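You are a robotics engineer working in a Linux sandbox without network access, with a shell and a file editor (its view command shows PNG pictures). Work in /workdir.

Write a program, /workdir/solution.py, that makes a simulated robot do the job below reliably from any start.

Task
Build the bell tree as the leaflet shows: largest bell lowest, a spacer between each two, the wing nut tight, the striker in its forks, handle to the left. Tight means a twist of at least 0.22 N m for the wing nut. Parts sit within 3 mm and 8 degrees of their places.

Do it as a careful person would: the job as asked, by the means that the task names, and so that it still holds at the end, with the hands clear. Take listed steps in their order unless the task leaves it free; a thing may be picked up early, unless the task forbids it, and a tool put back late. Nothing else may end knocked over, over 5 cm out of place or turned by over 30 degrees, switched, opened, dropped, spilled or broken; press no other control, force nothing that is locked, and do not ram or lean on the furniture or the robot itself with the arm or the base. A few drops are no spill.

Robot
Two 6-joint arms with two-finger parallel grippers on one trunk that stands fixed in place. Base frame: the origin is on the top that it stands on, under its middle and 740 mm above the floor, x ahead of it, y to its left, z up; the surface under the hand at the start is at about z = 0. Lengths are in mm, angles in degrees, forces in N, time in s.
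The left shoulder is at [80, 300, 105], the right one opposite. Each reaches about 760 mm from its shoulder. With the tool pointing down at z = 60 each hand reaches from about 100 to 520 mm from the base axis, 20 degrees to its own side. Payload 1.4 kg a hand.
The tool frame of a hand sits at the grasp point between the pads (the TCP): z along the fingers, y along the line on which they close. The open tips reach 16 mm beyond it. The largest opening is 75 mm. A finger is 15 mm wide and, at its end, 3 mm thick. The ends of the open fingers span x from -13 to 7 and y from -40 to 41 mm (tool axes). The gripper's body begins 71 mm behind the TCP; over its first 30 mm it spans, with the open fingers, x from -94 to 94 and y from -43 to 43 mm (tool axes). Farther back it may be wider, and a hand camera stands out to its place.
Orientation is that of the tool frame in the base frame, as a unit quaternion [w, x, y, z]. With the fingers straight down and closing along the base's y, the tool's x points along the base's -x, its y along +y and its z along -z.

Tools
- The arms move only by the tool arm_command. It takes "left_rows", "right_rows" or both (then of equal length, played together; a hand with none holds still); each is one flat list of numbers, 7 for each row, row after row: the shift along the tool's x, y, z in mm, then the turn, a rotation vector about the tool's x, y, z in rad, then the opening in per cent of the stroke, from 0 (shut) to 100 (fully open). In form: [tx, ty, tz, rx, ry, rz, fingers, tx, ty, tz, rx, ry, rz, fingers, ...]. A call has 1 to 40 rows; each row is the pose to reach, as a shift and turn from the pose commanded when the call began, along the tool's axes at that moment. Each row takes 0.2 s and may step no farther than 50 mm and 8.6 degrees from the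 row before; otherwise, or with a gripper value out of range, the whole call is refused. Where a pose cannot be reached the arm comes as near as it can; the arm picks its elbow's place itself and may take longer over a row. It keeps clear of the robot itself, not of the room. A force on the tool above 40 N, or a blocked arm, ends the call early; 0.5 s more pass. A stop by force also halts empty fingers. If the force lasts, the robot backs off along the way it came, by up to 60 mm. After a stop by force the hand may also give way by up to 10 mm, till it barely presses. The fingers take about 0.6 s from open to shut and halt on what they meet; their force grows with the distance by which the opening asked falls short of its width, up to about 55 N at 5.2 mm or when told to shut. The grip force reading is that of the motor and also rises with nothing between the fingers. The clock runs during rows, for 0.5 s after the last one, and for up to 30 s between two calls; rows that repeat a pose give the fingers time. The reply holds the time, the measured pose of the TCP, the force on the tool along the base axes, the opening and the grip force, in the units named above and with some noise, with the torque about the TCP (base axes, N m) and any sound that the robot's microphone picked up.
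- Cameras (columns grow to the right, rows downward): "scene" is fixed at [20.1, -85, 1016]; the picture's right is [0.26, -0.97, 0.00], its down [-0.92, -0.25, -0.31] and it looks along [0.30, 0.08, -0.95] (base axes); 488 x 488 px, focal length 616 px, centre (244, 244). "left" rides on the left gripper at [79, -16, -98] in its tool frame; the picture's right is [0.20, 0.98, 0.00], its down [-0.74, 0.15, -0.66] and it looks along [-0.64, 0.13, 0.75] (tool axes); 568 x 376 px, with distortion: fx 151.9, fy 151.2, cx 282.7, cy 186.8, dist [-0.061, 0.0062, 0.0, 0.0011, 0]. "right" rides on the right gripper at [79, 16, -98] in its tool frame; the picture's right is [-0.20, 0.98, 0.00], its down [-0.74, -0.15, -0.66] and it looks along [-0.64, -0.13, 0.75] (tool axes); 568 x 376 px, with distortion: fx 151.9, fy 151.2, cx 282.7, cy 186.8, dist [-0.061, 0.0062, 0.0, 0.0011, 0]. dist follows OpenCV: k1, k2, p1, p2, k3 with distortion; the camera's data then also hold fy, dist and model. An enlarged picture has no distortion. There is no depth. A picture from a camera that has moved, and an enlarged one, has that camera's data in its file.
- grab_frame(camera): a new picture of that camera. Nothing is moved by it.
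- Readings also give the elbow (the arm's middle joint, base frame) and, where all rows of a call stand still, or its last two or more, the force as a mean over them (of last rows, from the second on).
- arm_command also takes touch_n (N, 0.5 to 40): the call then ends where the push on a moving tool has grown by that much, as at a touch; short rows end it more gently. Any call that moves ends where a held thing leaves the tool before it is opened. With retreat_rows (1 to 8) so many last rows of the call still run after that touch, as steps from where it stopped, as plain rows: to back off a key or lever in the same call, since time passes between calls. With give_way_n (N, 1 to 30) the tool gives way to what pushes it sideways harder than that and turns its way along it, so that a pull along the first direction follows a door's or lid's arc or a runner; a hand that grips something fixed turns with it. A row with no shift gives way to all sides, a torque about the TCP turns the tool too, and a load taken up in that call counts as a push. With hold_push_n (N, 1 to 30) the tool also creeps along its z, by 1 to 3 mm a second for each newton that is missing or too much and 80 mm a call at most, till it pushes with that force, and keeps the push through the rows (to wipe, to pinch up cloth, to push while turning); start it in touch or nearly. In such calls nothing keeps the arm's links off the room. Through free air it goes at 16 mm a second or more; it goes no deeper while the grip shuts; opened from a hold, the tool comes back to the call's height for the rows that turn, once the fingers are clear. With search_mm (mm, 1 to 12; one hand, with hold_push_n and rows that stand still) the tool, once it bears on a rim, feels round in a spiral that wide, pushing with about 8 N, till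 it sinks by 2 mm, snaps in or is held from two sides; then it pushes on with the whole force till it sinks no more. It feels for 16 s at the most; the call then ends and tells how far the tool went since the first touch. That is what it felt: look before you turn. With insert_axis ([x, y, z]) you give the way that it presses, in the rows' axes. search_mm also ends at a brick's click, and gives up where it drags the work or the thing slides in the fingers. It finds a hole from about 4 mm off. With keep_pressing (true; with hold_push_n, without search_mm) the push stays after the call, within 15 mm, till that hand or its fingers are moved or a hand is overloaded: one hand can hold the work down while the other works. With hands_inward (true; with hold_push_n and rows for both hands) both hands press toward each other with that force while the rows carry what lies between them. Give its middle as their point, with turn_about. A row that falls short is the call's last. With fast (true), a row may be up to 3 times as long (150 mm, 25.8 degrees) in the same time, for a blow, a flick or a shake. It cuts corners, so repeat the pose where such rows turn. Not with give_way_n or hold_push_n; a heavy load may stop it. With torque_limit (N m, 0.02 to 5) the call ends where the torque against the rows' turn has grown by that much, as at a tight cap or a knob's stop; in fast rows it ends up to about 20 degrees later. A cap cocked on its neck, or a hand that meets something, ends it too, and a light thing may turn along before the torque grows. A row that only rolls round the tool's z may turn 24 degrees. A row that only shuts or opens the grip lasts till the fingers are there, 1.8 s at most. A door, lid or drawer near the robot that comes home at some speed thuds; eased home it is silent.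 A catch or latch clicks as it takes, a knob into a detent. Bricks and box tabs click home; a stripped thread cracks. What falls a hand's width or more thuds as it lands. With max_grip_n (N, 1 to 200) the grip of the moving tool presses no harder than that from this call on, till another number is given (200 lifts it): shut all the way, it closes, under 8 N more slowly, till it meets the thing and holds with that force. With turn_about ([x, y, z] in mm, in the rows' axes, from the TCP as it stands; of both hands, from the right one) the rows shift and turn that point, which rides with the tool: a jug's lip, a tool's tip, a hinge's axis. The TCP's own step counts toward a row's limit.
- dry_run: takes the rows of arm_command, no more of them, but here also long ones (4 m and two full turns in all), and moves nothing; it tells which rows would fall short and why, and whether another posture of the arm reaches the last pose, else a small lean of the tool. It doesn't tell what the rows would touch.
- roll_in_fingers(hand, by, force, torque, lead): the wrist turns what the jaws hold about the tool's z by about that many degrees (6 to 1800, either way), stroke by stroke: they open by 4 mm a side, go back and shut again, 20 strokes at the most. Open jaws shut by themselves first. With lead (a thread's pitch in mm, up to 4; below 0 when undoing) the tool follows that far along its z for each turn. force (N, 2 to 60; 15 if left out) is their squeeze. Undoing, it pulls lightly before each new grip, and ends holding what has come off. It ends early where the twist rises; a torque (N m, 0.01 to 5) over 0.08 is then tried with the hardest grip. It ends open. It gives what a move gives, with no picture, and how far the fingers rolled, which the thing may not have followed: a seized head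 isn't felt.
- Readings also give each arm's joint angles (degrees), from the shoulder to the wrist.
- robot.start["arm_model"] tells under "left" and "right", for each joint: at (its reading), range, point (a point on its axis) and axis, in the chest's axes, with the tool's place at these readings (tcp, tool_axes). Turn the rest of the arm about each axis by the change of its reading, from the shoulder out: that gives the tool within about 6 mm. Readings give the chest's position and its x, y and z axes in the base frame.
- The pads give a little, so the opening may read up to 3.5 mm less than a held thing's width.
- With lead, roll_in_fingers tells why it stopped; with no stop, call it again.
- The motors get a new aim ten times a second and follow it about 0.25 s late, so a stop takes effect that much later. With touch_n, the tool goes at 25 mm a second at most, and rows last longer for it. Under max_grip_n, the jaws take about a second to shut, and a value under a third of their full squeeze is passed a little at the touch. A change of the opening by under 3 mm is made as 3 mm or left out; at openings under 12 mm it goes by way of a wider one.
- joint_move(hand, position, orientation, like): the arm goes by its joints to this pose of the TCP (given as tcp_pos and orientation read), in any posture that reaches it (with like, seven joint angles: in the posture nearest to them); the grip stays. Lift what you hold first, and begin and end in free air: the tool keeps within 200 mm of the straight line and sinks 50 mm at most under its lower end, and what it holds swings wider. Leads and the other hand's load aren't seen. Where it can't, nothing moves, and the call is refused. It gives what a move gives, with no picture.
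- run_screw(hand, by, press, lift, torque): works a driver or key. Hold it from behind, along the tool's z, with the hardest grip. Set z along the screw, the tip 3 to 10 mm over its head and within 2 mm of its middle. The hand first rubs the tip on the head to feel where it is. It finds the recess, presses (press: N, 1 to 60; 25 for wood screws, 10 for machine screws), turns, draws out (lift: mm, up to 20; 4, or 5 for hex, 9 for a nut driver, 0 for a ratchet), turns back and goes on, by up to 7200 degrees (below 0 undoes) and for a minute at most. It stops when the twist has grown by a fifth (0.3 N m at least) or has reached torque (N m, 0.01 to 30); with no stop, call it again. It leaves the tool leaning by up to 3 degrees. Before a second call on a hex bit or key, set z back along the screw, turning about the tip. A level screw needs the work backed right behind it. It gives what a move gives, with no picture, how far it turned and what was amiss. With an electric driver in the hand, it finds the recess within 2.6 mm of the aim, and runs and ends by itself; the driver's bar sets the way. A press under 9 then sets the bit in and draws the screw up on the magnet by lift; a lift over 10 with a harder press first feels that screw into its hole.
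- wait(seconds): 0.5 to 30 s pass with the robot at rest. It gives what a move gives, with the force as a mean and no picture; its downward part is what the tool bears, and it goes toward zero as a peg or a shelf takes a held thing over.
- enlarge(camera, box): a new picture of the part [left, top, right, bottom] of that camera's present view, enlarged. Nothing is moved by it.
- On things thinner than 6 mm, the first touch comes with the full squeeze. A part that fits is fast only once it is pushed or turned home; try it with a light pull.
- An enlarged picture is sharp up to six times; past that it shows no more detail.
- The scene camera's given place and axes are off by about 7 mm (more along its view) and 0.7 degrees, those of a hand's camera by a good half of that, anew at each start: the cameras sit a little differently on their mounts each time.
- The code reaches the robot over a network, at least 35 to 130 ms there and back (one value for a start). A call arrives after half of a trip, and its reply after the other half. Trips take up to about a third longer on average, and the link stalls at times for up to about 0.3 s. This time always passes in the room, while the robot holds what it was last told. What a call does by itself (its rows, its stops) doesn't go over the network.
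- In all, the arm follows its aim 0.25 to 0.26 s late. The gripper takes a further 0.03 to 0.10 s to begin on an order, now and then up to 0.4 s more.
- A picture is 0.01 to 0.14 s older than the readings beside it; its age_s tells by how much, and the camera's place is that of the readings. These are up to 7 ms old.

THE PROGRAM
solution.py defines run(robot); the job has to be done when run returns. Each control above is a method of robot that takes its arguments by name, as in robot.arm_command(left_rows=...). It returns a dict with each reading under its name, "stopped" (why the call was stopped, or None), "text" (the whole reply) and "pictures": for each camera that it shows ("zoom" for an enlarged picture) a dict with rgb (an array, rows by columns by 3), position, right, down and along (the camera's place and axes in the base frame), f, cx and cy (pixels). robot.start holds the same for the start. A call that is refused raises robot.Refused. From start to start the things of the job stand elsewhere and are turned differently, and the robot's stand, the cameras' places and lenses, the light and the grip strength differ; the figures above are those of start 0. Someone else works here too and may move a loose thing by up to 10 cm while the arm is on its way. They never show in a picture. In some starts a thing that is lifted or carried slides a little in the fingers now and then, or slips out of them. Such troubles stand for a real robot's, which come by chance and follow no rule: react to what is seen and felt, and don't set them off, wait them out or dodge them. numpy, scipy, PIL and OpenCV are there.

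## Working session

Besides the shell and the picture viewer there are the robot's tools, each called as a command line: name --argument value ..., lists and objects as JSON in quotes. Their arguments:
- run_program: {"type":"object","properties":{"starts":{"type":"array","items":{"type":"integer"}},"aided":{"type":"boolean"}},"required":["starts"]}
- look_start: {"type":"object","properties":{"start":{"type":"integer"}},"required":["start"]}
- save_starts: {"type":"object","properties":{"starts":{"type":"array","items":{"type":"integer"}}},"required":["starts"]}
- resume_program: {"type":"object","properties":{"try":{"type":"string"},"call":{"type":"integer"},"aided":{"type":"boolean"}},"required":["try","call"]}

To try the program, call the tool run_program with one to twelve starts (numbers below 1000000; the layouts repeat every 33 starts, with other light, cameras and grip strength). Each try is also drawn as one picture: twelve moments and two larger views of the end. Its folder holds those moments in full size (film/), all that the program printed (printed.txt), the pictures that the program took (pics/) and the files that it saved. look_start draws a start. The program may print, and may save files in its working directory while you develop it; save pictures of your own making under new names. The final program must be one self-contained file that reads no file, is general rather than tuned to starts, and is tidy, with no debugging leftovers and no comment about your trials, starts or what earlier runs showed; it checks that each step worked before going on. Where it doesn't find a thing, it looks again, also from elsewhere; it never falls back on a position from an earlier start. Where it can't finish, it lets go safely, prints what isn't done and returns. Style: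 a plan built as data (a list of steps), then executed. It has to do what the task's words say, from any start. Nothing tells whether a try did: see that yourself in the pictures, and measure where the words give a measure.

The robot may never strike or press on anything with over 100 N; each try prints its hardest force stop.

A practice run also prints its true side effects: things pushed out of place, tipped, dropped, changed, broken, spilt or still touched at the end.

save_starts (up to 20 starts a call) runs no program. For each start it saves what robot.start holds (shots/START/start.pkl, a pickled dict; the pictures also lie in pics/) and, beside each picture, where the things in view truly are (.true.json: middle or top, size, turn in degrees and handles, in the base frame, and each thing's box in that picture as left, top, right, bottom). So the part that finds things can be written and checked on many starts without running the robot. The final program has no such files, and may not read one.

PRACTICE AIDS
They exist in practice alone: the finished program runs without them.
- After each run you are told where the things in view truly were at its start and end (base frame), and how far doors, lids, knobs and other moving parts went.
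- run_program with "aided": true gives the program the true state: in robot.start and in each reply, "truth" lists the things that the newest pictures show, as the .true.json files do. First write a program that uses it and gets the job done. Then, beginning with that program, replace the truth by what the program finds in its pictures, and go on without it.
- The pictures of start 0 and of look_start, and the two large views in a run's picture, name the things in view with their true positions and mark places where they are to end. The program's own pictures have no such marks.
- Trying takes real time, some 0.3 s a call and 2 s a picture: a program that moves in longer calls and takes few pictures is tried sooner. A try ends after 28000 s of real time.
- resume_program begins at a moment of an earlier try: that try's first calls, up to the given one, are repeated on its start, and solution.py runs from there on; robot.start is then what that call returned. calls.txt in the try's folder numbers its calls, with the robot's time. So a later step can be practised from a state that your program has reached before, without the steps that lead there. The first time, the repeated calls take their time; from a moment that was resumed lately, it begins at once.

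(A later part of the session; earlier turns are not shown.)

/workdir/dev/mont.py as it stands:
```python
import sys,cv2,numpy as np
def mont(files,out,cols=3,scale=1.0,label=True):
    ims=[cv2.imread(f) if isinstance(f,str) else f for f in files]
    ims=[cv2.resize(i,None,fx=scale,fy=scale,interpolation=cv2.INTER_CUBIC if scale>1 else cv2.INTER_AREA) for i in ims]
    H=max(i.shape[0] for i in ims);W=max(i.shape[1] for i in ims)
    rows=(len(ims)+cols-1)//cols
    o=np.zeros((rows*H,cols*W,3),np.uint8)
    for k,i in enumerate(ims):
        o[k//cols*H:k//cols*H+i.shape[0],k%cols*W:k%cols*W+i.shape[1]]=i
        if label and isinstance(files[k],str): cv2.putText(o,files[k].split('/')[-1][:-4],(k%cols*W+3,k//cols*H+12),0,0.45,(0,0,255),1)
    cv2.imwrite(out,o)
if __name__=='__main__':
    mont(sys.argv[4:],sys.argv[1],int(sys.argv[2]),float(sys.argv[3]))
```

```bash
cd /workdir; cat src/i_bench.py src/z_run.py dev/hooks.py dev/watch.py
```

```text
# ---------------------------------------------------------------- the bench: what is where, and the way there

KIT = [('bell', width) for width in BELL_WIDTHS] + [('spacer', 0)] * 5 + [('nut', 0), ('striker', 0)]
ROD_TIP = ROD + Z * ROD_TOP
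STAND_MARKS = np.vstack([block((-85, 85), (-68, 68), [7]), block([0], [ROD[1]], (60, 120, ROD_TOP))])


def level(pose):
    return Pose([*pose.p[:2], 0], rot_z(pose.yaw))


def adjust(arm, sightings):
    """Fit an arm's errors to its sightings of the stand; gives the stand's pose and the worst misfit."""
    home = Pose([380, 290 * SIDE[arm.hand], 80], DOWN)
    at_home, mark = joints_for(arm.hand, home), ROD + Z * 120

    def misses(x):
        errors, stand = x[3:], Pose([*x[:2], 0], rot_z(x[2]))
        out = [errors / ERROR_SIZES, (true_pose(arm.hand, at_home, errors).p - home.p) / 4]
        for q, seen in sightings:
            found = true_pose(arm.hand, q, errors) @ seen
            out += [(found(mark) - stand(mark)) / 1.2, turn_of(found.R @ stand.R.T) / 0.3]
        return np.concatenate(out)

    last = arm.place(sightings[-1][0]) @ sightings[-1][1]
    result = least_squares(misses, np.r_[last.p[:2], last.yaw, arm.errors])
    return result.x[3:], Pose([*result.x[:2], 0], rot_z(result.x[2])), np.abs(result.fun[len(ERROR_SIZES) + 3:]).max()


class Bench:
    def __init__(self, robot):
        self.robot = robot
        self.arms = [Arm(robot, hand) for hand in SIDE]
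        self.posts = [p for arm in self.arms for p in (arm.pose.p, arm_base(arm.hand))]
        self.leaflet, self.stand, self.parts, self.fitted = None, None, [], []
        self.random = np.random.RandomState(0)

    def other(self, arm):
        return next(other for other in self.arms if other is not arm)

    def solids(self, but=None):
        solids = self.stand.solids() if self.stand else [solid(Pose(), (400, 0), (900, 900), (0, ROD_TOP))]
        solids += leaflet_solids(self.leaflet) if self.leaflet else []
        return solids + [body for part in self.parts + self.fitted
                         if part is not but and part not in self.stand.stack for body in part.solids()]

    def space(self, arm, opening=None, but=None, load=(), other=None):
        fence = cv2.convexHull(np.float32(self.posts)[:, :2].copy())[:, 0]
        opening = max(arm.opening, arm.asked_opening) if opening is None else opening
        return Space(arm, other or self.other(arm), self.solids(but), fence, opening, load)

    def travel(self, arm, pose, within=None):
        goal = arm.solve(pose)
        load = carried(arm.held, arm.part.balls()) if arm.part else ()
        route = self.space(arm, load=load).route(goal) if joint_room(goal) > 0 else None
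        if route is None:
            raise Trouble(f'the {arm.hand} arm finds no clear way')
        if not arm.follow([q for q in route[:-1] for _ in range(2)] + route[-1:], hold=2):
            raise Trouble(f'the {arm.hand} arm was stopped on its way')
        if within:
            arm.settle(pose, within)

    def park(self, arm):
        if pose_gap(arm.pose, parking(arm)) > 40:
            self.travel(arm, parking(arm))

    def look(self, arm, points, margin=1.15):
        return hide_robot(arm.look(points, margin), self.arms)

    def overview(self, arm):
        return hide_robot(arm.picture(), self.arms)

    def clarity(self, arm, sees, pose, points):
        """How well the camera would show some points from a pose of the hand, from 0 to 1."""
        eye = pose(arm.mount.p)
        distance = np.linalg.norm(points - eye, axis=1)
        clear = sees(pose.inverse()(points)) & (eye[2] - points[:, 2] > 0.45 * distance * (points[:, 2] < 40))
        if self.leaflet:
            line = points[:, None] + (eye - points[:, None]) * np.array([0.1, 0.25, 0.45, 0.7])[:, None]
            clear &= gaps_to(np.array(leaflet_solids(self.leaflet)), line).min((1, 2)) > 0
        return clear * np.clip(1.6 - distance / 400, 0, 1)

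    def vantage(self, arm, points, weights=None, used=()):
        """A pose from which the camera shows the points well and that is unlike those used, and its merit."""
        weights = np.ones(len(points)) if weights is None else weights
        weights = weights / weights.sum()
        space, sees, best = self.space(arm, other=parked(self.other(arm))), arm.sight(arm.opening), (None, 0.0)
        for target in points[self.random.choice(len(points), 400, p=weights)]:
            heading = bearing(target - arm_base(arm.hand)) + self.random.normal(0, 45)
            back, aside, height, lean = self.random.uniform([-40, -60, 110, 0], [260, 60, 300, 45])
            pose = Pose([*target[:2], height] - rot_z(heading) @ [back, aside, 0], aim(heading, lean))
            q = arm.solve(pose)
            if joint_room(q) > 4 and space.room(q) > (25 if arm.calibrated else 50):
                novelty = min([size(q - before) for before in used] + [45]) / 45
                merit = self.clarity(arm, sees, pose, points) @ weights * (0.5 + 0.5 * novelty)
                best = max(best, (pose, merit), key=lambda choice: choice[1])
        return best

    def view_from(self, arm, points, used):
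        pose, merit = self.vantage(arm, points, used=used)
        if merit < 0.15:
            raise Trouble(f'the {arm.hand} camera gets no view of the stand')
        self.park(self.other(arm))
        self.travel(arm, pose)
        used.append(arm.q)

    def raise_hands(self):
        for arm in self.arms:
            if arm.pose.p[2] < 220:
                path = arm.line(arm.pose, arm.pose.shifted(30 * Z)) or [arm.q]
                arm.follow(path + [path[-1] - [0, 28, 0, 0, 0, 0]])
            if not arm.follow([arm.solve(parking(arm))], hold=2):
                raise Trouble(f'the {arm.hand} arm does not come up')
            arm.grip(STROKE)

    def find_leaflet(self, views):
        """Set the leaflet's pose from pictures of the hands and a new one of the scene."""
        shape = self.robot.start['pictures']['scene']['rgb'].shape
        scene = self.robot.enlarge(camera='scene', box=[0, 0, *shape[1::-1]])['pictures']['zoom']
        self.leaflet = guess_leaflet([hide_robot(View(scene), self.arms), *views]) or self.leaflet
        self.posts += list(self.leaflet(block((-210, 210), [-20], [0]))) if self.leaflet else []

    def fit_stand(self, arm, guesses, doubt):
        """The stand as an arm's camera shows it near one of some poses, or None."""
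        shape = (self.stand or Stand(Pose())).shape()
        view = self.look(arm, np.vstack([pose(STAND_MARKS) for pose in guesses]), 1.1 + doubt / 100)
        if arm.part:
            view.hide((arm.pose @ arm.held)(arm.part.points), 4)
        fits, slack = [], [doubt] * 3 + [doubt / 6] * 3
        for guess in guesses:
            pose = slide_outline(view, shape[:1], guess, doubt * view.f / max(view.depth(guess.p), 100))
            pose = fit_outline([view], [piece for piece in shape if piece.layer < 3], pose, slack, anchor=(0, 0, 20),
                               reaches=(12, 8, 6, 4, 3)).pose
            fits.append(fit_outline([view], shape, pose, slack, anchor=(0, 0, 20), reaches=(6, 4, 3, 2, 2)))
        best = max(fits, key=lambda fit: fit.count)
        return best if best.support > 0.66 and best.count > 60 and best.pose.tilt < 12 else None

    def sight_stand(self, arm):
        """The stand's pose as an arm sees it, where it was or anywhere in view; None if it is not seen."""
        fit = self.stand and self.fit_stand(arm, [self.stand.pose], 10 if arm.calibrated else 20)
        guess = None if fit else guess_stand(self.overview(arm))
        if guess:
            fit = self.fit_stand(arm, [guess @ Pose(R=rot_z(yaw)) for yaw in (-4, 4, 176, 184)], 20)
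        if not fit:
            return None
        self.stand = self.stand or Stand(Pose())
        self.stand.pose = level(fit.pose)
        self.posts += list(self.stand.pose(STAND_MARKS[:4]))
        return fit.pose

    def find_stand(self):
        self.find_leaflet([self.overview(arm) for arm in self.arms])
        for inward, arm in itertools.product((30, 0, 55, -12), self.arms):
            pose = parking(arm).turned(rot_z(-inward * SIDE[arm.hand]), arm_base(arm.hand))
            if self.space(arm).room_at(pose) > 30:
                self.travel(arm, pose)
                if self.leaflet is None:
                    self.find_leaflet([self.overview(arm)])
                found = self.sight_stand(arm)
                if found:
                    return
                self.park(arm)
        raise Trouble('the stand is not found')

    def calibrate(self, arm):
        """Learn where an arm's camera and fingers truly are, from its fingertips and five views of the stand."""
        sightings, used, tips = [], [], False
        while len(sightings) < 5 and len(used) < 11:
            self.view_from(arm, self.stand.pose(STAND_MARKS), used)
            tips = tips or arm.find_fingertips()
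            seen = tips and self.sight_stand(arm)
            if seen:
                sightings.append((arm.q, arm.pose.inverse() @ seen))
                errors, pose, misfit = adjust(arm, sightings)
                if misfit > 5:
                    del sightings[:-1]
                else:
                    arm.errors, self.stand.pose = errors, pose
        arm.calibrated = len(sightings) >= 4

    def calibrate_arms(self):
        for arm in sorted(self.arms, key=lambda arm: -size(arm_base(arm.hand) - self.stand.pose.p)):
            if not arm.calibrated:
                with contextlib.suppress(Trouble):
                    self.calibrate(arm)
        if not self.workers():
            raise Trouble('neither camera shows the stand well enough')

    def workers(self):
        return [arm for arm in self.arms if arm.calibrated]

    def inspect(self, arm, guesses, doubt):
        """Which of some guessed parts an arm's camera shows, up to doubt mm from its place, or None."""
        first = guesses[0]
        around = block(*[(-doubt, doubt)] * 2, [0])
        view = self.look(arm, (np.vstack([part.pose(part.points[::9]) for part in guesses])[:, None] + around).reshape(-1, 3))
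        distance = size(first.pose(first.middle) - view.pose.p)
        for part in self.parts + self.fitted:
            if size(part.pose.p - first.pose.p) > 25 and size(part.pose(part.middle) - view.pose.p) < distance:
                view.hide(part.pose(part.points))
        best, best_merit = None, 0.0
        for part in guesses:
            fit = fit_resting(view, part, doubt * view.f / distance)
            merit = fit.support * min(fit.count / 25, 1) - abs(fit.pose(part.middle)[2] - part.pose(part.middle)[2]) / 60
            if merit > best_merit:
                best, best_merit = part.at(fit.pose), merit
            if merit > 0.88 and part.kind == 'spacer':
                break
        return best if best_merit > (0.55 if first.kind == 'nut' else 0.6) else None

    def missing(self):
        kit = list(KIT)
        for part in self.parts + self.fitted:
            if (part.kind, part.width) in kit:
                kit.remove((part.kind, part.width))
        return kit

    def scan(self, arm):
        """Add to the known parts the missing ones that an arm's camera shows."""
        view = self.overview(arm)
        for piece in self.stand.shape():
            view.hide(self.stand.pose(piece.points), 3)
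        if self.leaflet:
            view.hide(self.leaflet(LEAFLET_CORNERS), 1)
        for kind in ('bell', 'spacer', 'striker', 'nut'):
            for part in self.parts + self.fitted:
                view.hide(part.pose(part.points), 3)
            for guesses in guess_parts(view, kind)[:8 if kind != 'nut' else 4] if kind in dict(self.missing()) else []:
                part = self.inspect(arm, guesses, 12) if kind in dict(self.missing()) else None
                if part and all(size(part.pose(part.middle) - known.pose(known.middle)) > 17 for known in self.parts):
                    self.parts = [known for known in self.parts if kind == 'spacer' or str(known) != str(part)] + [part]
                    self.posts += [part.pose(end) for end in (part.points.min(0), part.points.max(0))]
        return view

    def survey(self, near=None, enough=None):
        """Look about from one place after another till no part is missing, beginning near a point."""
        enough = enough or (lambda: not self.missing())
        cells = block(np.arange(80, 800, 40), np.arange(-620, 540, 40), [0])
        cells = cells[np.min([np.linalg.norm(cells - arm_base(hand), axis=1) for hand in SIDE], 0) < 760]
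        if self.leaflet:
            local = self.leaflet.inverse()(cells)
            cells = cells[local[:, 1] < np.where(np.abs(local[:, 0]) < 220, 0, 130)]
        distance = np.linalg.norm(cells - (self.stand.pose.p if near is None else near), axis=1)
        weights = np.exp(-(distance / (380 if near is None else 120)) ** 2) + 0.01
        views, used = [], {arm: [] for arm in self.arms}
        while not enough() and len(views) < 14:
            arm, (pose, merit) = max(((arm, self.vantage(arm, cells, weights, used[arm])) for arm in self.workers()),
                                     key=lambda choice: choice[1][1])
            if pose is None:
                break
            self.park(self.other(arm))
            self.travel(arm, pose)
            used[arm].append(arm.q)
            views.append(self.scan(arm))
            weights = weights * (1 - 0.92 * self.clarity(arm, arm.sight(arm.opening), arm.pose, cells))
        return views


def parking(arm):
    return Pose(arm_base(arm.hand) + [210, 0, 165], aim(0, 30))


def parked(arm):
    """The arm as it will stand when it is out of the way."""
    ghost = copy.copy(arm)
    ghost.q = arm.solve(parking(arm))
    return ghost


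def fit_resting(view, part, reach):
    """Fit a part that rests on the table, up to reach pixels from where it is thought to be."""
    middle, eye = part.pose(part.middle), view.pose.p
    slid = slide_outline(view, [piece for piece in part.shape if piece.layer == 0], part.pose, reach)(part.middle)
    start = part.pose.shifted(eye + (slid - eye) * (middle - eye)[2] / min((slid - eye)[2], -1.0) - middle)
    tilt = 0.7 if part.upright else 3.0
    spin = 0.01 if part.upright and part.kind in ('bell', 'spacer') else 15.0
    return fit_outline([view], part.shape, start, (8, 8, 4, tilt, tilt, spin), anchor=part.middle,
                       reaches=(14, 9, 6, 4, 2.5, 2, 2))


def run(robot):
    bench = Bench(robot)
    bench.raise_hands()
    bench.find_stand()
    bench.calibrate_arms()
    bench.find_leaflet(bench.survey())
class Proxy:
    def __init__(s,r): s._r=r; s.n=0; s.t=0; s.start=r.start; s.Refused=r.Refused; s.truth={}
    def __getattr__(s,name):
        f=getattr(s._r,name)
        def g(**k):
            out=f(**k); s.n+=1; s.t=out.get('t',s.t) or s.t
            if out.get('stopped'): log('STOP',out['stopped'][:110])
            for l in out['text'].split('\n'):
                if any(w in l.lower() for w in ('sound','thud','crack','click','short','could not','cannot')) and not l.startswith('stopped'): log('TEXT',l[:160])
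            if out.get('truth'): s.truth=out['truth']
            return out
        return g
P=None; NPIC=[0]; DEPTH=[0]
def log(*a): print('%d %.0fs'%(P.n,P.t),' '*DEPTH[0]+' '.join(fmt(x) for x in a))
def fmt(x):
    if isinstance(x,Pose): return '<%s y%.0f t%.0f>'%(x.p,x.yaw,x.tilt)
    if isinstance(x,Part): return '%s%s'%(x,fmt(x.pose))
    if isinstance(x,Arm): return x.hand
    if isinstance(x,Fit): return 'fit%s %.2f/%d'%(fmt(x.pose),x.support,x.count)
    if isinstance(x,float): return '%.2f'%x
    if isinstance(x,(list,tuple)): return '['+' '.join(fmt(y) for y in x[:4])+('..' if len(x)>4 else '')+']'
    if isinstance(x,View): return 'view'
    return str(x)[:90]
def draw(view,pieces,pose,im=None):
    if im is None:
        im=view.rgb[:,:,::-1].copy(); im[view.hidden>0]=im[view.hidden>0]*0.8+[50,0,50]; im=im.clip(0,255).astype(np.uint8).copy()
    for piece,_,u,n in trace(view,pieces,pose):
        off,st=edge_offsets(view,piece.edge,u,n,2)
        for a,o,t in zip(u,off,st): cv2.circle(im,tuple(int(round(v)) for v in a),1,(0,255,0) if t>.03 and abs(o)<1.2 else (0,0,255),-1)
    return im
FITS=[]
_fit_outline=fit_outline
def fit_outline(views,pieces,*a,**k):
    f=_fit_outline(views,pieces,*a,**k); FITS.append((views,pieces,f)); return f
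def flush(tag):
    by={}
    for views,pieces,f in FITS:
        for v in views:
            key=(id(v),pieces[0].edge,len(pieces[0].points)//50)
            if key not in by or f.support*min(f.count,25)+.5*(len(pieces)-len(by[key][1]))>=by[key][2].support*min(by[key][2].count,25)-.3: by[key]=(v,pieces,f)
    ims={}
    for (i,_,_),(v,pieces,f) in by.items():
        first=i not in ims; ims[i]=draw(v,pieces,f.pose,ims.get(i)); cv2.putText(ims[i],'%.2f/%d'%(f.support,f.count),(5,370-(0 if first else 16)),0,.5,(0,0,255))
    for im in ims.values(): NPIC[0]+=1; cv2.imwrite('d%04d_%03d_%s.jpg'%(P.n,NPIC[0],tag),im)
    out=['%.2f/%d'%(f.support,f.count) for v,p,f in by.values()]; FITS.clear(); return ' '.join(out)
def watch(owner,name,enter=False,args=True):
    f=getattr(owner,name,None) if owner else globals().get(name)
    if f is None: return
    def g(*a,**k):
        t=time.process_time(); shown=[x for x in a[1 if owner else 0:] if not isinstance(x,Bench)] if args else []
        if enter: log('>',name,*shown)
        DEPTH[0]+=1
        try: r=f(*a,**k)
        except Trouble as e: DEPTH[0]-=1; log('TROUBLE in',name,e,flush(name)); raise
        DEPTH[0]-=1; dt=time.process_time()-t
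        if not enter or r is not None or FITS: log(name,*([] if enter else shown),'->',r,flush(name),'cpu %.0f'%dt if dt>2 else '')
        return r
    if owner: setattr(owner,name,g)
    else: globals()[name]=g
exec(open('/workdir/dev/watch.py').read())
_run=run
def run(robot):
    global P
    P=Proxy(robot); t=time.process_time()
    try: _run(P)
    finally: log('END cpu %.0f'%(time.process_time()-t))
for n in ('fit_stand','inspect'): watch(Bench,n,args=False)
for n in ('calibrate','find_stand','scan'): watch(Bench,n,True)
watch(Arm,'find_fingertips'); watch(None,'guess_leaflet',args=False); watch(None,'guess_stand'); watch(None,'adjust',args=False)
_survey=Bench.survey
def survey(s,*a,**k):
    r=_survey(s,*a,**k); log('SURVEY',len(r),'missing',s.missing(),'stand',s.stand.pose)
    for i,v in enumerate(r): cv2.imwrite('d%04d_over%d.jpg'%(P.n,i),draw(v,[],Pose()))
    if len(s.parts)>10: print('   ',' '.join(fmt(p.at(Pose(p.pose(p.middle).round(),p.pose.R))) for p in s.parts))
    return r
Bench.survey=survey
```

```bash
cd /workdir; cat dev/exp.py dev/lib.py dev/ov.py dev/p.sh; nproc; free -g; ls shots | head -50; ls start0/pics
```

```text
import sys; sys.path.insert(0,'/workdir/dev')
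from lib import *
import time
def calibrate(arms, sightings, stand):
    n=len(ERROR_SIZES); hands=[a.hand for a in arms]; top=ROD+Z*120
    def misses(x):
        place=Pose([x[-3],x[-2],0],rot_z(x[-1])); out=[x[:-3]/np.tile(ERROR_SIZES,len(arms))]
        for i,hand in enumerate(hands):
            home=Pose([380,290*SIDE[hand],80],DOWN); out.append((true_pose(hand,joints_for(hand,home),x[i*n:i*n+n]).p-home.p)/4)
        for hand,q,seen in sightings:
            i=hands.index(hand); got=true_pose(hand,q,x[i*n:i*n+n])@seen
            out+=[(got(top)-place(top))/1.2,turn_of(got.R@place.R.T)/0.3]
        return np.concatenate(out)
    r=least_squares(misses,np.r_[np.concatenate([a.errors for a in arms]),stand.pose.p[:2],stand.pose.yaw])
    for i,a in enumerate(arms): a.errors=r.x[i*n:i*n+n]
    stand.pose=Pose([*r.x[-3:-1],0],rot_z(r.x[-1]))
    return np.abs(r.fun[n*len(arms):]).max()
class W:
    def __init__(s,robot,k=0):
        if 'left' not in robot.start.get('pictures',{}) or 'right' not in robot.start['pictures']:
            st=pickle.load(open(f'/workdir/shots/{k}/start.pkl','rb')); now=robot.wait(seconds=0.5); robot.start=st
        else: now=robot.start
        s.robot=robot; s.arms={h:Arm(robot,h) for h in SIDE}; s.n=0; s.parts=[]; s.sight=[]
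        for a in s.arms.values(): a.read(now)
        th={}
        for c in ('scene','left','right'):
            for t in json.load(open(f'/workdir/shots/{k}/pics/000_{c}.true.json'))['things']: th[(t['name'],tuple(t['centre']))]=t
        s.other=[]
        for t in th.values():
            P=Pose(t['centre'][:2]+[0],rot_z(t['yaw']))
            if t['name']=='leaflet': s.leaflet=P@Pose([0,-96.5,0])
            elif 'stand' in t['name']: s.stand=Stand(P)
            elif 'bell' in t['name']: s.parts.append(Part('bell',P,int(t['size'][0])))
            elif t['name']=='spacer': s.parts.append(Part('spacer',P))
            elif t['name']=='wing nut' and t['tilt']<5: s.parts.append(Part('nut',P))
            else: s.other.append((t,solid(P,(0,0),np.array(t['size'][:2])/2+2,(0,21))))
    def solids(s,but=None,rod=True): return s.stand.solids(rod)+leaflet_solids(s.leaflet)+[x for p in s.parts if p is not but for x in p.solids()]+[o for t,o in s.other]
    def space(s,arm,but=None,rod=True,opening=None,load=()):
        return Space(arm,[a for a in s.arms.values() if a is not arm][0],s.solids(but,rod),arm.asked_opening if opening is None else opening,load)
    def travel(s,arm,pose,but=None,load=(),within=None):
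        r=s.space(arm,but,load=load).route(arm.solve(pose))
        if r is None: raise Trouble('no route')
        arm.follow(r,hold=2)
        if within: return arm.settle(pose,within)
    def save(s,tag,im): s.n+=1; cv2.imwrite(f'{s.n:03d}_{tag}.png',im)
    def keep(s,name): pickle.dump(dict(arms={h:(a.errors,a.mount.p,a.friction.state,a.sent,a.way,a.asked_opening) for h,a in s.arms.items()},stand=(s.stand.pose.p,s.stand.pose.R),stack=[(p.kind,p.width) for p in s.stand.stack],parts=[(p.kind,p.width,p.pose.p,p.pose.R) for p in s.parts],held=(s.held.p,s.held.R) if hasattr(s,'held') else None),open(name,'wb'))
    def restore(s,name):
        d=pickle.load(open(name,'rb'))
        for h,a in s.arms.items(): a.errors,a.mount.p,a.friction.state,a.sent,a.way,a.asked_opening=d['arms'][h]
        s.stand.pose=Pose(*d['stand']); s.stand.stack=[Part(k,Pose(),w) for k,w in d['stack']]; s.parts=[Part(k,Pose(p,R),w) for k,w,p,R in d['parts']]
        if d['held']: s.held=Pose(*d['held'])
    def stand_fit(s,arm,rough):
        S=s.stand.shape(); T=s.stand.pose
        v=arm.mask_gripper(arm.look(T(np.vstack([S[0].points[::20],ROD+Z*178])),1.5 if rough else 1.15))
        fits=[]
        for d in ([(0,0),(4,0),(-4,0),(0,15),(0,-15)] if rough else [(0,0)]):
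            p=T.turned(rot_z(d[0]),T.p).shifted(d[1]*v.pose.R[:,2])
            p=slide_outline(v,S[:1],p,45 if rough else 12,3)
            f=fit_outline([v],S[:-1],p,[15,15,15,3,3,3],anchor=(0,0,20),reaches=(12,8,6,4,3))
            p=f.pose
            fits.append(fit_outline([v],S,p,[15,15,15,3,3,3],anchor=(0,0,20),reaches=(6,4,3,2,2,2)))
        f=max(fits,key=lambda f:f.count); s.save('stand',draw(v,S,f.pose,2))
        return f,v
    def calib(s,arm,n=5):
        rs=np.random.RandomState(2); sees=arm.sight(75); T=s.stand.pose; used=[]
        keys=T(np.vstack([block((-85,85),(-68,68),(7,)),[ROD+Z*z for z in (60,120,178)]]))
        for i in range(n):
            sp=s.space(arm); c=[]; out=bearing(T.p-arm_base(arm.hand))
            for _ in range(300):
                h=out+rs.uniform(-55,55); pose=Pose(T(ROD)+Z*rs.uniform(130,300)-rot_z(h)@[rs.uniform(10,220),rs.uniform(-40,40),0],aim(h,rs.uniform(0,45))); q=arm.solve(pose)
                if joint_room(q)<4 or sp.room(q)<(60 if i==0 else 40): continue
                vis=sees(pose.inverse()(keys)).mean(); dist=size(pose(arm.mount.p)-T.p)
                c.append((vis*3-dist/200+min([size(q-u) for u in used]+[45])/30,pose,q,vis,dist))
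            _,pose,q,vis,dist=max(c,key=lambda x:x[0]); used.append(q)
            s.travel(arm,pose)
            if i==0: print('tips',arm.find_fingertips(),arm.mount.p)
            f,v=s.stand_fit(arm,i<1)
            if f.support>0.7: s.sight.append((arm.hand,arm.q,arm.pose.inverse()@f.pose))
            top=ROD+Z*178
            print(arm.hand,q.round(),'vis %.2f d %d sup %.2f %d'%(vis,dist,f.support,f.count),'pred err',f.pose(top)-s.stand.pose(top),turn_of(f.pose.R@s.stand.pose.R.T),end=' ')
            print('res %.1f'%calibrate(list(s.arms.values()),s.sight,s.stand)); T=s.stand.pose
        print(arm.errors,s.stand.pose.p,s.stand.pose.yaw)
    def park(s,arm):
        h=20*SIDE[arm.hand]; s.travel(arm,Pose(arm_base(arm.hand)*[1,1,0]+rot_z(h)@[230,0,190],aim(h,25)))
    def part_fit(s,arm,part,tag='part',slack=(8,8,6,.5,.5,.01),slide=60):
        v=arm.mask_gripper(arm.look(part.pose(np.vstack([part.points,part.points*[1,1,0]+[14,14,0],part.points*[1,1,0]-[14,14,0]])),1.25))
        p=slide_outline(v,[x for x in part.shape if x.layer==0],part.pose,slide,3) if slide else part.pose
        p=Pose(p.p,part.pose.R)
        slack=list(slack); slack[5]=4 if part.kind=='nut' else slack[5]
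        f=fit_outline([v],part.shape,p,slack,prior=part.pose,anchor=(0,0,part.top-5),reaches=(16,10,6,4,2.5,2,2))
        s.save(tag,draw(v,part.shape,f.pose,2)); return f,v
def grasp_pose(part,heading,lean,up=1.5):
    R=aim(heading,lean); corner=part.pose([0,0,part.neck+up])+rot_z(heading)@[1.0,0,0]
    return Pose(corner-R@[5,0,16],R)
def pick(w,arm,part,heading,lean,force=None):
    arm.asked_opening=40
    g=grasp_pose(part,heading,lean); w.travel(arm,g.shifted(Z*45),within=3)
    f,v=w.part_fit(arm,part); print('seen',f.pose.p-part.pose.p,'sup %.2f'%f.support); part.pose=Pose(f.pose.p,rot_z(f.pose.yaw))
    g=grasp_pose(part,heading,lean); arm.go(g.shifted(Z*3),within=1.2); 
    f,v=w.part_fit(arm,part,slide=10); print('seen2',f.pose.p-part.pose.p,'sup %.2f'%f.support); part.pose=Pose(f.pose.p,rot_z(f.pose.yaw))
    g=grasp_pose(part,heading,lean); arm.settle(g,1.0,3); print('at',arm.pose(TIP)-g(TIP))
    arm.friction.doubt(.5)
    arm.grip(0,**({'max_grip_n':force} if force else {})); print('grip',arm.opening,arm.reply[arm.hand+'_grip_force'],arm.pose(TIP)-g(TIP))
    held=arm.pose.inverse()@part.pose
    arm.go(g.shifted(Z*50)); part.pose=arm.pose@held
    f,v=w.part_fit(arm,part,'held',slack=(3,3,3,4,4,.01),slide=0); print('held',f.pose([0,0,part.top-5])-part.pose([0,0,part.top-5]),'tilt',turn_of(f.pose.R@part.pose.R.T),'sup %.2f'%f.support,arm.opening)
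    w.parts.remove(part)
    return arm.pose.inverse()@f.pose
def tr(arm,name):
    return [(t['centre'],t['tilt'],t['yaw']) for t in (arm.robot.enlarge(camera='scene',box=[100,100,400,400]).get('truth') or []) if name in t['name']]
def thread(w,arm,part,held,heading,drop=10):
    T=w.stand.pose; load=carried(held,part.balls())
    def at(z): return T@Pose(ROD+Z*(z-part.seat),rot_z(heading-T.yaw))@Pose(R=rot_z(-bearing((held.inverse().R)[:,2])))@held.inverse()
    high=ROD_TOP+part.seat+22
    w.travel(arm,at(high),load=load,within=3)
    S=w.stand.shape(); v=arm.mask_gripper(arm.look(T(np.vstack([S[0].points[::20],ROD+Z*178])),1.1))
    z=arm.mask_gripper(arm.look(np.vstack([T(ROD+Z*150),(arm.pose@held)(part.points)]),1.1))
    f=fit_outline([z],part.shape,arm.pose@held,(2,2,2,3,3,.01),anchor=(0,0,part.top-5),reaches=(8,4,2.5,2,2)); h2=arm.pose.inverse()@f.pose
    print('held change',h2([0,0,part.top-5])-held([0,0,part.top-5]),turn_of(h2.R@held.R.T),'sup %.2f'%f.support); held=h2; im=draw(z,part.shape,f.pose,2)
    for u in (v,z): u.hide(f.pose(part.points),2)
    g=fit_outline([v,z],S,T,[4,4,3,.6,.6,.6],anchor=(0,0,90),reaches=(14,8,5,3,2,2))
    print('stand',g.pose(ROD+Z*178)-T(ROD+Z*178),turn_of(g.pose.R@T.R.T),'sup %.2f'%g.support,'rod %.2f'%g.shares.get(S[-1] if not w.stand.stack else [p for p in S if p.layer==20][0],0))
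    w.save('rod',draw(z,S,g.pose,2,im)); w.save('stand',draw(v,S,g.pose,2)); T=g.pose
    arm.go(at(ROD_TOP+5),within=1.0); print('above',arm.pose(TIP)-at(ROD_TOP+5)(TIP),arm.reply[arm.hand+'_ft_force'])
    for zz in (ROD_TOP-3,ROD_TOP-12,(ROD_TOP+w.stand.level())/2,w.stand.level()+drop):
        arm.go(at(zz),pace=8,free=False); e=arm.pose(TIP)-at(zz)(TIP); print('  z',zz,e,arm.reply[arm.hand+'_ft_force'],arm.reply['stopped'],arm.opening)
        if zz<ROD_TOP-10 and e[2]>6: print('STUCK'); return False
    w.save('down',draw(arm.look((arm.pose@held)(part.points),1.3),[],T,1))
    arm.grip(34); print(arm.reply['text'].split('\n')[-3:])
    w.stand.stack.append(part)
    p=arm.pose; back=Pose(p.p-rot_z(heading)@[35,0,0]+Z*25,p.R); arm.go(back); return True
def truth(arm,name,box=[100,100,400,400]):
    return [(t['centre'],t['tilt'],t['yaw'],t['foot_top_z']) for t in (arm.robot.enlarge(camera='scene',box=box).get('truth') or []) if name in t['name']]
def say(arm,tag=''):
    r=arm.reply; print(tag,'F',r[arm.hand+'_ft_force'],'M',r[arm.hand+'_moment'],'op',arm.opening,r['stopped'],[l for l in r['text'].split('\n') if 'sound' in l.lower() or 'hear' in l.lower()])
import glob,sys,pickle,json
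sys.path.insert(0,'/workdir/dev')
for _f in sorted(glob.glob('/workdir/src/*.py')): exec(compile(open(_f).read(),_f,'exec'))
from mont import mont
np.set_printoptions(precision=2,suppress=True,linewidth=170)
def draw(view,pieces,pose,s=2,im=None,col=(0,0,255),crop=False):
    if im is None:
        im=view.rgb[:,:,::-1].copy(); im[view.hidden>0]=im[view.hidden>0]*0.8+[50,0,50]
        im=cv2.resize(im.clip(0,255).astype(np.uint8),None,fx=s,fy=s,interpolation=cv2.INTER_CUBIC)
    allp=[]
    for piece,P,u,n in trace(view,pieces,pose):
        off,st=edge_offsets(view,piece.edge,u,n,2); allp.append(u)
        for a,o,t in zip(u,off,st): cv2.circle(im,tuple(int(v) for v in (a+.5)*s),1,(0,255,0) if t>.03 and abs(o)<1.2 else col,-1)
    if crop and allp:
        u=np.vstack(allp)*s; a=np.maximum(u.min(0)-20,0).astype(int); b=(u.max(0)+20).astype(int); im=im[a[1]:b[1],a[0]:b[0]]
    return im
from exp import *
class Rb:
    def __init__(s,k): s.start=pickle.load(open(f'/workdir/shots/{k}/start.pkl','rb'))
KS=(0,1,3,4,13,18,20,27,28,30,31,32)
def overviews(k):
    arms=[Arm(Rb(k),h) for h in SIDE]; th={}; out=[]
    for v in pickle.load(open(f'/workdir/runs/020_start{k}/views.pkl','rb')):
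        for t in v['truth'] or []: th[(t['name'],tuple(t['centre']))]=t
        for a,q in zip(arms,v['qs']): a.q=q
        a=arms[v['hand']=='right']; a.mount=Pose(*v['mount'])
        view=View(v['pic'],a.camera()); hide_robot(view,arms); out.append((v['hand']+' '+v['tag'],view))
    return out,list(th.values())
#!/bin/bash
# print the latest run's output
d=$(ls -d /workdir/runs/* | tail -1); echo $d; cat $d/printed.txt
2
               total        used        free      shared  buff/cache   available
Mem:               3           0           3           0           0           3
Swap:              0           0           0
0
1
10
11
12
13
14
15
16
17
18
19
2
20
21
22
23
24
25
26
27
28
29
3
30
31
32
4
5
6
7
8
9
000_left.json
000_left.png
000_right.json
000_right.png
000_scene.json
000_scene.png
```

View /workdir/start0/pics/000_scene.png

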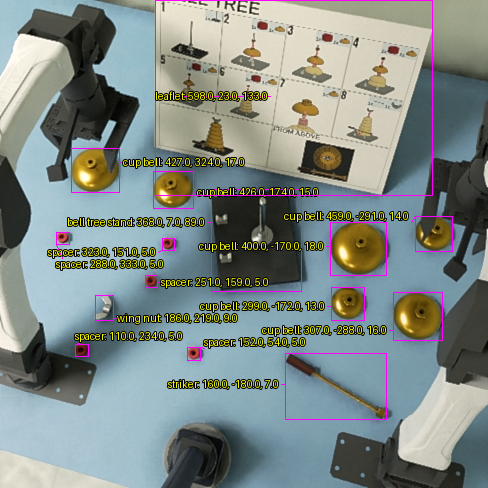

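```bash
cd /workdir; cat runs/021_start3/printed.txt | cut -c1-200; ls runs/021_start3 | head -60; python3 -c "
import json
for t in json.load(open('shots/0/pics/000_scene.true.json'))['things']: print(t)
" | cut -c1-330
```

```text
8 13s > find_stand
11 13s  guess_leaflet -> <[450. -15.   0.] y-60 t0>  
13 16s  guess_stand view -> None  
16 21s  guess_stand view -> <[ 355. -265.    0.] y-4 t0>  
17 21s  fit_stand -> fit<[ 360.9 -267.3   -9.9] y-6 t4> 0.96/216 0.96/216 
17 21s > calibrate left
20 29s  find_fingertips -> True 0.94/75 
21 29s  fit_stand -> None 0.31/80 
22 29s  guess_stand view -> None  
24 32s  fit_stand -> None 0.26/56 
25 32s  guess_stand view -> None  
27 35s  fit_stand -> None 0.24/55 
28 35s  guess_stand view -> None  
30 38s  fit_stand -> None 0.16/34 
31 38s  guess_stand view -> None  
33 41s  fit_stand -> None 0.20/48 
34 41s  guess_stand view -> None  
36 44s  fit_stand -> None 0.27/61 
37 44s  guess_stand view -> None  
39 47s  fit_stand -> None 0.28/61 
40 47s  guess_stand view -> None  
42 50s  fit_stand -> None 0.22/49 
43 50s  guess_stand view -> <[ 389.5 -405.7    0. ] y77 t0>  
44 50s  fit_stand -> None 0.46/98 
46 54s  fit_stand -> None 0.26/58 
47 54s  guess_stand view -> None  
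49 56s  fit_stand -> None 0.25/55 
50 56s  guess_stand view -> None  
52 59s  fit_stand -> None 0.27/58 
53 59s  guess_stand view -> None  
53 59s > calibrate right
53 59s  END cpu 9
Traceback (most recent call last):
  File "solution.py", line 1480, in run
    try: _run(P)
         ~~~~^^^
  File "solution.py", line 1399, in run
    bench.calibrate_arms()
    ~~~~~~~~~~~~~~~~~~~~^^
  File "solution.py", line 1299, in calibrate_arms
    self.calibrate(arm)
    ~~~~~~~~~~~~~~^^^^^
  File "solution.py", line 1458, in g
    try: r=f(*a,**k)
           ~^^^^^^^^
  File "solution.py", line 1283, in calibrate
    self.view_from(arm, self.stand.pose(STAND_MARKS), used)
    ~~~~~~~~~~~~~~^^^^^^^^^^^^^^^^^^^^^^^^^^^^^^^^^^^^^^^^^
  File "solution.py", line 1217, in view_from
    self.park(self.other(arm))
    ~~~~~~~~~^^^^^^^^^^^^^^^^^
  File "solution.py", line 1179, in park
    self.travel(arm, parking(arm))
    ~~~~~~~~~~~^^^^^^^^^^^^^^^^^^^
  File "solution.py", line 1172, in travel
    if not arm.follow([q for q in route[:-1] for _ in range(2)] + route[-1:], hold=2):
           ~~~~~~~~~~^^^^^^^^^^^^^^^^^^^^^^^^^^^^^^^^^^^^^^^^^^^^^^^^^^^^^^^^^^^^^^^^
  File "solution.py", line 637, in follow
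    done = self.send(commands[1:], pace, hold, **options)
  File "solution.py", line 617, in send
    self.read(self.robot.arm_command(**{self.hand + '_rows': self.rows(rows[:count])}, **options))
              ~~~~~~~~~~~~~~~~~~~~~~^^^^^^^^^^^^^^^^^^^^^^^^^^^^^^^^^^^^^^^^^^^^^^^^^^^^^^^^^^^^^
  File "solution.py", line 1411, in g
    out=f(**k); s.n+=1; s.t=out.get('t',s.t) or s.t
Refused: row 2 steps farther than a row can; nothing moved
calls.txt
d0017_001_fit_stand.jpg
d0020_002_find_fingertips.jpg
d0021_003_fit_stand.jpg
d0024_004_fit_stand.jpg
d0027_005_fit_stand.jpg
d0030_006_fit_stand.jpg
d0033_007_fit_stand.jpg
d0036_008_fit_stand.jpg
d0039_009_fit_stand.jpg
d0042_010_fit_stand.jpg
d0044_011_fit_stand.jpg
d0046_012_fit_stand.jpg
d0049_013_fit_stand.jpg
d0052_014_fit_stand.jpg
film
film.png
pics
printed.txt
solution.py
{'name': 'bell tree stand', 'centre': [368.0, 7.0, 89.0], 'size': [170.0, 137.0, 178.0], 'yaw': -159.0, 'tilt': 0, 'foot_top_z': [0.0, 178.0], 'box': [211, 189, 301, 291]}
{'name': 'cup bell', 'centre': [400.0, -170.0, 18.0], 'size': [96.0, 96.0, 35.0], 'yaw': -91.0, 'tilt': 0, 'foot_top_z': [0.0, 35.0], 'box': [330, 222, 386, 275]}
{'name': 'spacer', 'centre': [152.0, 54.0, 5.0], 'size': [19.0, 19.0, 10.0], 'yaw': -121.0, 'tilt': 0, 'foot_top_z': [0.0, 10.0], 'box': [187, 347, 200, 360]}
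{'name': 'cup bell', 'centre': [427.0, 324.0, 17.0], 'size': [88.0, 88.0, 33.0], 'yaw': -125.0, 'tilt': 0, 'foot_top_z': [0.0, 33.0], 'box': [71, 148, 119, 192]}
{'name': 'spacer', 'centre': [251.0, 159.0, 5.0], 'size': [19.0, 19.0, 10.0], 'yaw': -77.0, 'tilt': 0, 'foot_top_z': [0.0, 10.0], 'box': [145, 275, 157, 287]}
{'name': 'cup bell', 'centre': [307.0, -288.0, 16.0], 'size': [80.0, 80.0, 31.0], 'yaw': -7.0, 'tilt': 0, 'foot_top_z': [0.0, 31.0], 'box': [393, 292, 442, 340]}
{'name': 'spacer', 'centre': [323.0, 151.0, 5.0], 'size': [19.0, 19.0, 10.0], 'yaw': 88.0, 'tilt': 0, 'foot_top_z': [0.0, 10.0], 'box': [162, 238, 174, 250]}
{'name': 'cup bell', 'centre': [426.0, 174.0, 15.0], 'size': [72.0, 72.0, 29.0], 'yaw': 132.0, 'tilt': 0, 'foot_top_z': [0.0, 29.0], 'box': [153, 171, 193, 208]}
{'name': 'spacer', 'centre': [288.0, 333.0, 5.0], 'size': [19.0, 19.0, 10.0], 'yaw': -54.0, 'tilt': 0, 'foot_top_z': [0.0, 10.0], 'box': [56, 232, 69, 244]}
{'name': 'cup bell', 'centre': [459.0, -291.0, 14.0], 'size': [64.0, 64.0, 27.0], 'yaw': -70.0, 'tilt': 0, 'foot_top_z': [0.0, 27.0], 'box': [415, 216, 452, 251]}
{'name': 'spacer', 'centre': [110.0, 234.0, 5.0], 'size': [19.0, 19.0, 10.0], 'yaw': -125.0, 'tilt': 0, 'foot_top_z': [0.0, 10.0], 'box': [75, 344, 88, 356]}
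{'name': 'cup bell', 'centre': [299.0, -172.0, 13.0], 'size': [56.0, 56.0, 25.0], 'yaw': -81.0, 'tilt': 0, 'foot_top_z': [0.0, 25.0], 'box': [331, 287, 364, 320]}
{'name': 'striker', 'centre': [160.0, -180.0, 7.0], 'size': [175.0, 15.0, 17.0], 'yaw': -106.0, 'tilt': 30, 'foot_top_z': [-4.0, 18.0], 'box': [285, 353, 386, 419]}
{'name': 'wing nut', 'centre': [186.0, 219.0, 9.0], 'size': [42.0, 17.0, 21.0], 'yaw': 178.0, 'tilt': 90, 'foot_top_z': [0.0, 17.0], 'box': [95, 295, 113, 320]}
{'name': 'leaflet', 'centre': [598.0, 23.0, 133.0], 'size': [420.0, 193.0, 265.0], 'yaw': -89.0, 'tilt': 0, 'foot_top_z': [0.0, 265.0], 'box': [155, 0, 432, 195]}
```

```bash
cd /workdir; python3 dev/mont.py /tmp/m.png 3 0.8 runs/021_start3/d0017*.jpg runs/021_start3/d0021*.jpg runs/021_start3/d0024*.jpg runs/021_start3/d0030*.jpg runs/021_start3/d0044*.jpg shots/3/pics/000_scene.png; python3 -c "
import json
for t in json.load(open('shots/3/pics/000_scene.true.json'))['things']: print(t['name'],t['centre'],t['yaw'],t['size'][0])
" | cut -c1-330
```

```text
bell tree stand [377.0, -280.0, 89.0] -5.0 170.0
cup bell [621.0, -293.0, 18.0] -37.0 96.0
spacer [225.0, -332.0, 5.0] -72.0 19.0
cup bell [164.0, -4.0, 17.0] -31.0 88.0
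cup bell [552.0, -472.0, 16.0] -50.0 80.0
cup bell [256.0, -78.0, 15.0] -28.0 72.0
spacer [130.0, -147.0, 5.0] -79.0 19.0
cup bell [698.0, -395.0, 14.0] -23.0 64.0
spacer [107.0, -193.0, 5.0] -42.0 19.0
cup bell [498.0, -394.0, 13.0] -46.0 56.0
striker [351.0, -541.0, 7.0] -82.0 175.0
wing nut [237.0, -189.0, 11.0] -17.0 42.0
leaflet [505.0, 30.0, 133.0] -54.0 420.0
```

View /tmp/m.png

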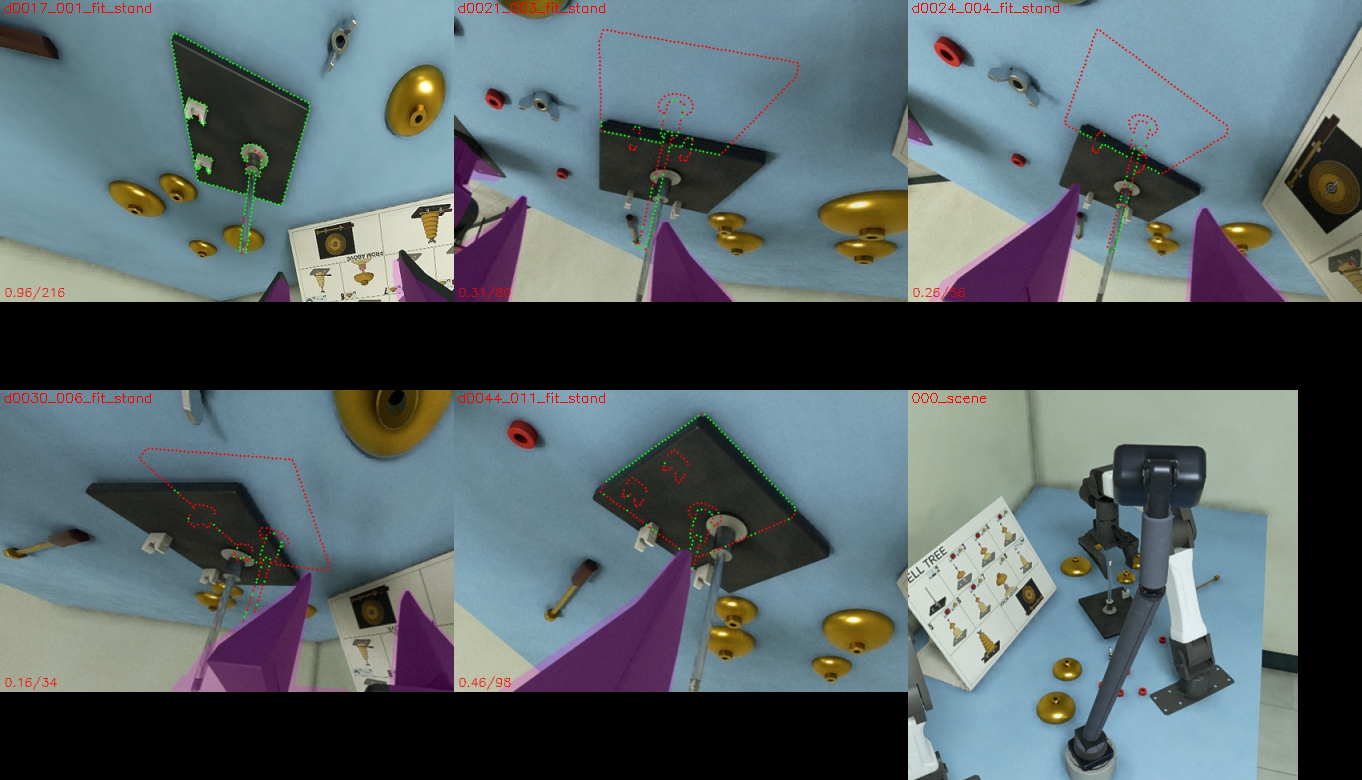

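```bash
cd /workdir; tail -32 runs/021_start0/printed.txt | cut -c1-260; ls runs/021_start0/*.jpg | tail -32 | tr '\n' ' '
```

```text
37 54s  fit_stand -> fit<[372.7  13.3   3.3] y-158 t0> 0.93/223 0.93/223 
37 54s  adjust -> [[-0.   0.2  0.1  0.6 -0.5 -0.5  5.8 -0.6 -3.1 -0.5 -0.   3.  -0.8 -2. ] <[373.2   7.1   0. ] y-158 t0> 0.77]  
39 56s  fit_stand -> fit<[372.4   5.4  -0.1] y-159 t0> 0.94/220 0.94/220 
39 56s  adjust -> [[-0.1  0.2  0.6  0.  -0.6 -0.3  5.6 -1.  -1.4 -0.6 -0.   2.7 -0.7 -2.1] <[373.3   7.    0. ] y-159 t0> 1.22]  
41 61s  fit_stand -> fit<[371.8   9.8   0.8] y-158 t1> 0.92/238 0.92/238 
41 61s  adjust -> [[-0.1  0.4  0.   0.7 -0.6 -0.   6.9 -1.5 -4.3 -0.5 -0.4  3.3 -0.2 -1.6] <[373.    6.1   0. ] y-159 t0> 1.74]  
42 65s > scan right
44 65s  inspect -> 96 mm bell<[ 402.3 -172.7    0.1] y0 t0> 0.99/176 
45 65s  inspect -> 80 mm bell<[ 308.9 -291.     0.6] y0 t0> 0.97/183 
46 65s  inspect -> 64 mm bell<[ 461.  -294.4    1.2] y0 t0> 0.98/148 
47 65s  inspect -> 56 mm bell<[ 302.  -174.8    0.3] y-0 t0> 0.95/108 
48 65s  inspect -> spacer<[114.7 231.7  -0.1] y0 t0> 1.00/64 
49 65s  inspect -> spacer<[292.7 332.8  -1. ] y-0 t0> 1.00/32 
50 65s  inspect -> spacer<[255.2 156.8   0.1] y-0 t0> 1.00/43 
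51 65s  inspect -> spacer<[155.7  51.8   0.4] y0 t0> 1.00/70 
52 65s  inspect -> spacer<[ 177.5 -105.4   10.5] y75 t88> 0.76/32 
53 65s  inspect -> nut<[191.7 201.2   0.1] y151 t0> 0.58/53 
53 65s scan -> view  cpu 2
55 74s > scan left
57 74s  inspect -> 88 mm bell<[429.3 321.2  -2.9] y-0 t1> 0.97/181 
58 74s  inspect -> 72 mm bell<[428.4 170.9  -2.2] y-0 t0> 0.97/144 
59 74s  inspect -> None 0.48/81 
59 74s scan -> view  
60 78s > scan left
61 78s scan -> view  
63 85s > scan right
65 85s  inspect -> striker<[ 160.  -178.2   -0.2] y-106 t0> 0.88/119 
65 85s scan -> view  
65 85s SURVEY 4 missing [] stand <[373.    6.1   0. ] y-159 t0>
    96 mm bell<[ 402. -173.   18.] y0 t0> 80 mm bell<[ 309. -291.   16.] y0 t0> 64 mm bell<[ 461. -294.   15.] y0 t0> 56 mm bell<[ 302. -175.   13.] y-0 t0> spacer<[115. 232.   5.] y0 t0> spacer<[293. 333.   4.] y-0 t0> spacer<[255. 157.   5.] y-0 t0> spacer<[
66 85s guess_leaflet -> <[482.5   7.5   0. ] y-87 t0>  
66 85s END cpu 15
runs/021_start0/d0016_002_find_fingertips.jpg runs/021_start0/d0017_003_fit_stand.jpg runs/021_start0/d0019_004_fit_stand.jpg runs/021_start0/d0021_005_fit_stand.jpg runs/021_start0/d0023_006_fit_stand.jpg runs/021_start0/d0025_007_fit_stand.jpg runs/021_start0/d0027_008_fit_stand.jpg runs/021_start0/d0030_009_find_fingertips.jpg runs/021_start0/d0032_010_find_fingertips.jpg runs/021_start0/d0033_011_fit_stand.jpg runs/021_start0/d0035_012_fit_stand.jpg runs/021_start0/d0037_013_fit_stand.jpg runs/021_start0/d0039_014_fit_stand.jpg runs/021_start0/d0041_015_fit_stand.jpg runs/021_start0/d0044_016_inspect.jpg runs/021_start0/d0045_017_inspect.jpg runs/021_start0/d0046_018_inspect.jpg runs/021_start0/d0047_019_inspect.jpg runs/021_start0/d0048_020_inspect.jpg runs/021_start0/d0049_021_inspect.jpg runs/021_start0/d0050_022_inspect.jpg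 runs/021_start0/d0051_023_inspect.jpg runs/021_start0/d0052_024_inspect.jpg runs/021_start0/d0053_025_inspect.jpg runs/021_start0/d0057_026_inspect.jpg runs/021_start0/d0058_027_inspect.jpg runs/021_start0/d0059_028_inspect.jpg runs/021_start0/d0065_029_inspect.jpg runs/021_start0/d0065_over0.jpg runs/021_start0/d0065_over1.jpg runs/021_start0/d0065_over2.jpg runs/021_start0/d0065_over3.jpg 
```

```bash
cd /workdir; r=runs/021_start0; python3 dev/mont.py /tmp/m.png 3 0.8 $r/d0052*.jpg $r/d0053*.jpg $r/d0059*.jpg $r/d0065_029*.jpg $r/d0065_over0.jpg $r/d0065_over1.jpg; cat dev/mont.py; ls $r/pics | tail -5
```

```text
import sys,cv2,numpy as np
def mont(files,out,cols=3,scale=1.0,label=True):
    ims=[cv2.imread(f) if isinstance(f,str) else f for f in files]
    ims=[cv2.resize(i,None,fx=scale,fy=scale,interpolation=cv2.INTER_CUBIC if scale>1 else cv2.INTER_AREA) for i in ims]
    H=max(i.shape[0] for i in ims);W=max(i.shape[1] for i in ims)
    rows=(len(ims)+cols-1)//cols
    o=np.zeros((rows*H,cols*W,3),np.uint8)
    for k,i in enumerate(ims):
        o[k//cols*H:k//cols*H+i.shape[0],k%cols*W:k%cols*W+i.shape[1]]=i
        if label and isinstance(files[k],str): cv2.putText(o,files[k].split('/')[-1][:-4],(k%cols*W+3,k//cols*H+12),0,0.45,(0,0,255),1)
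    cv2.imwrite(out,o)
if __name__=='__main__':
    mont(sys.argv[4:],sys.argv[1],int(sys.argv[2]),float(sys.argv[3]))
077_zoom.png
078_zoom.json
078_zoom.png
079_zoom.json
079_zoom.png
```

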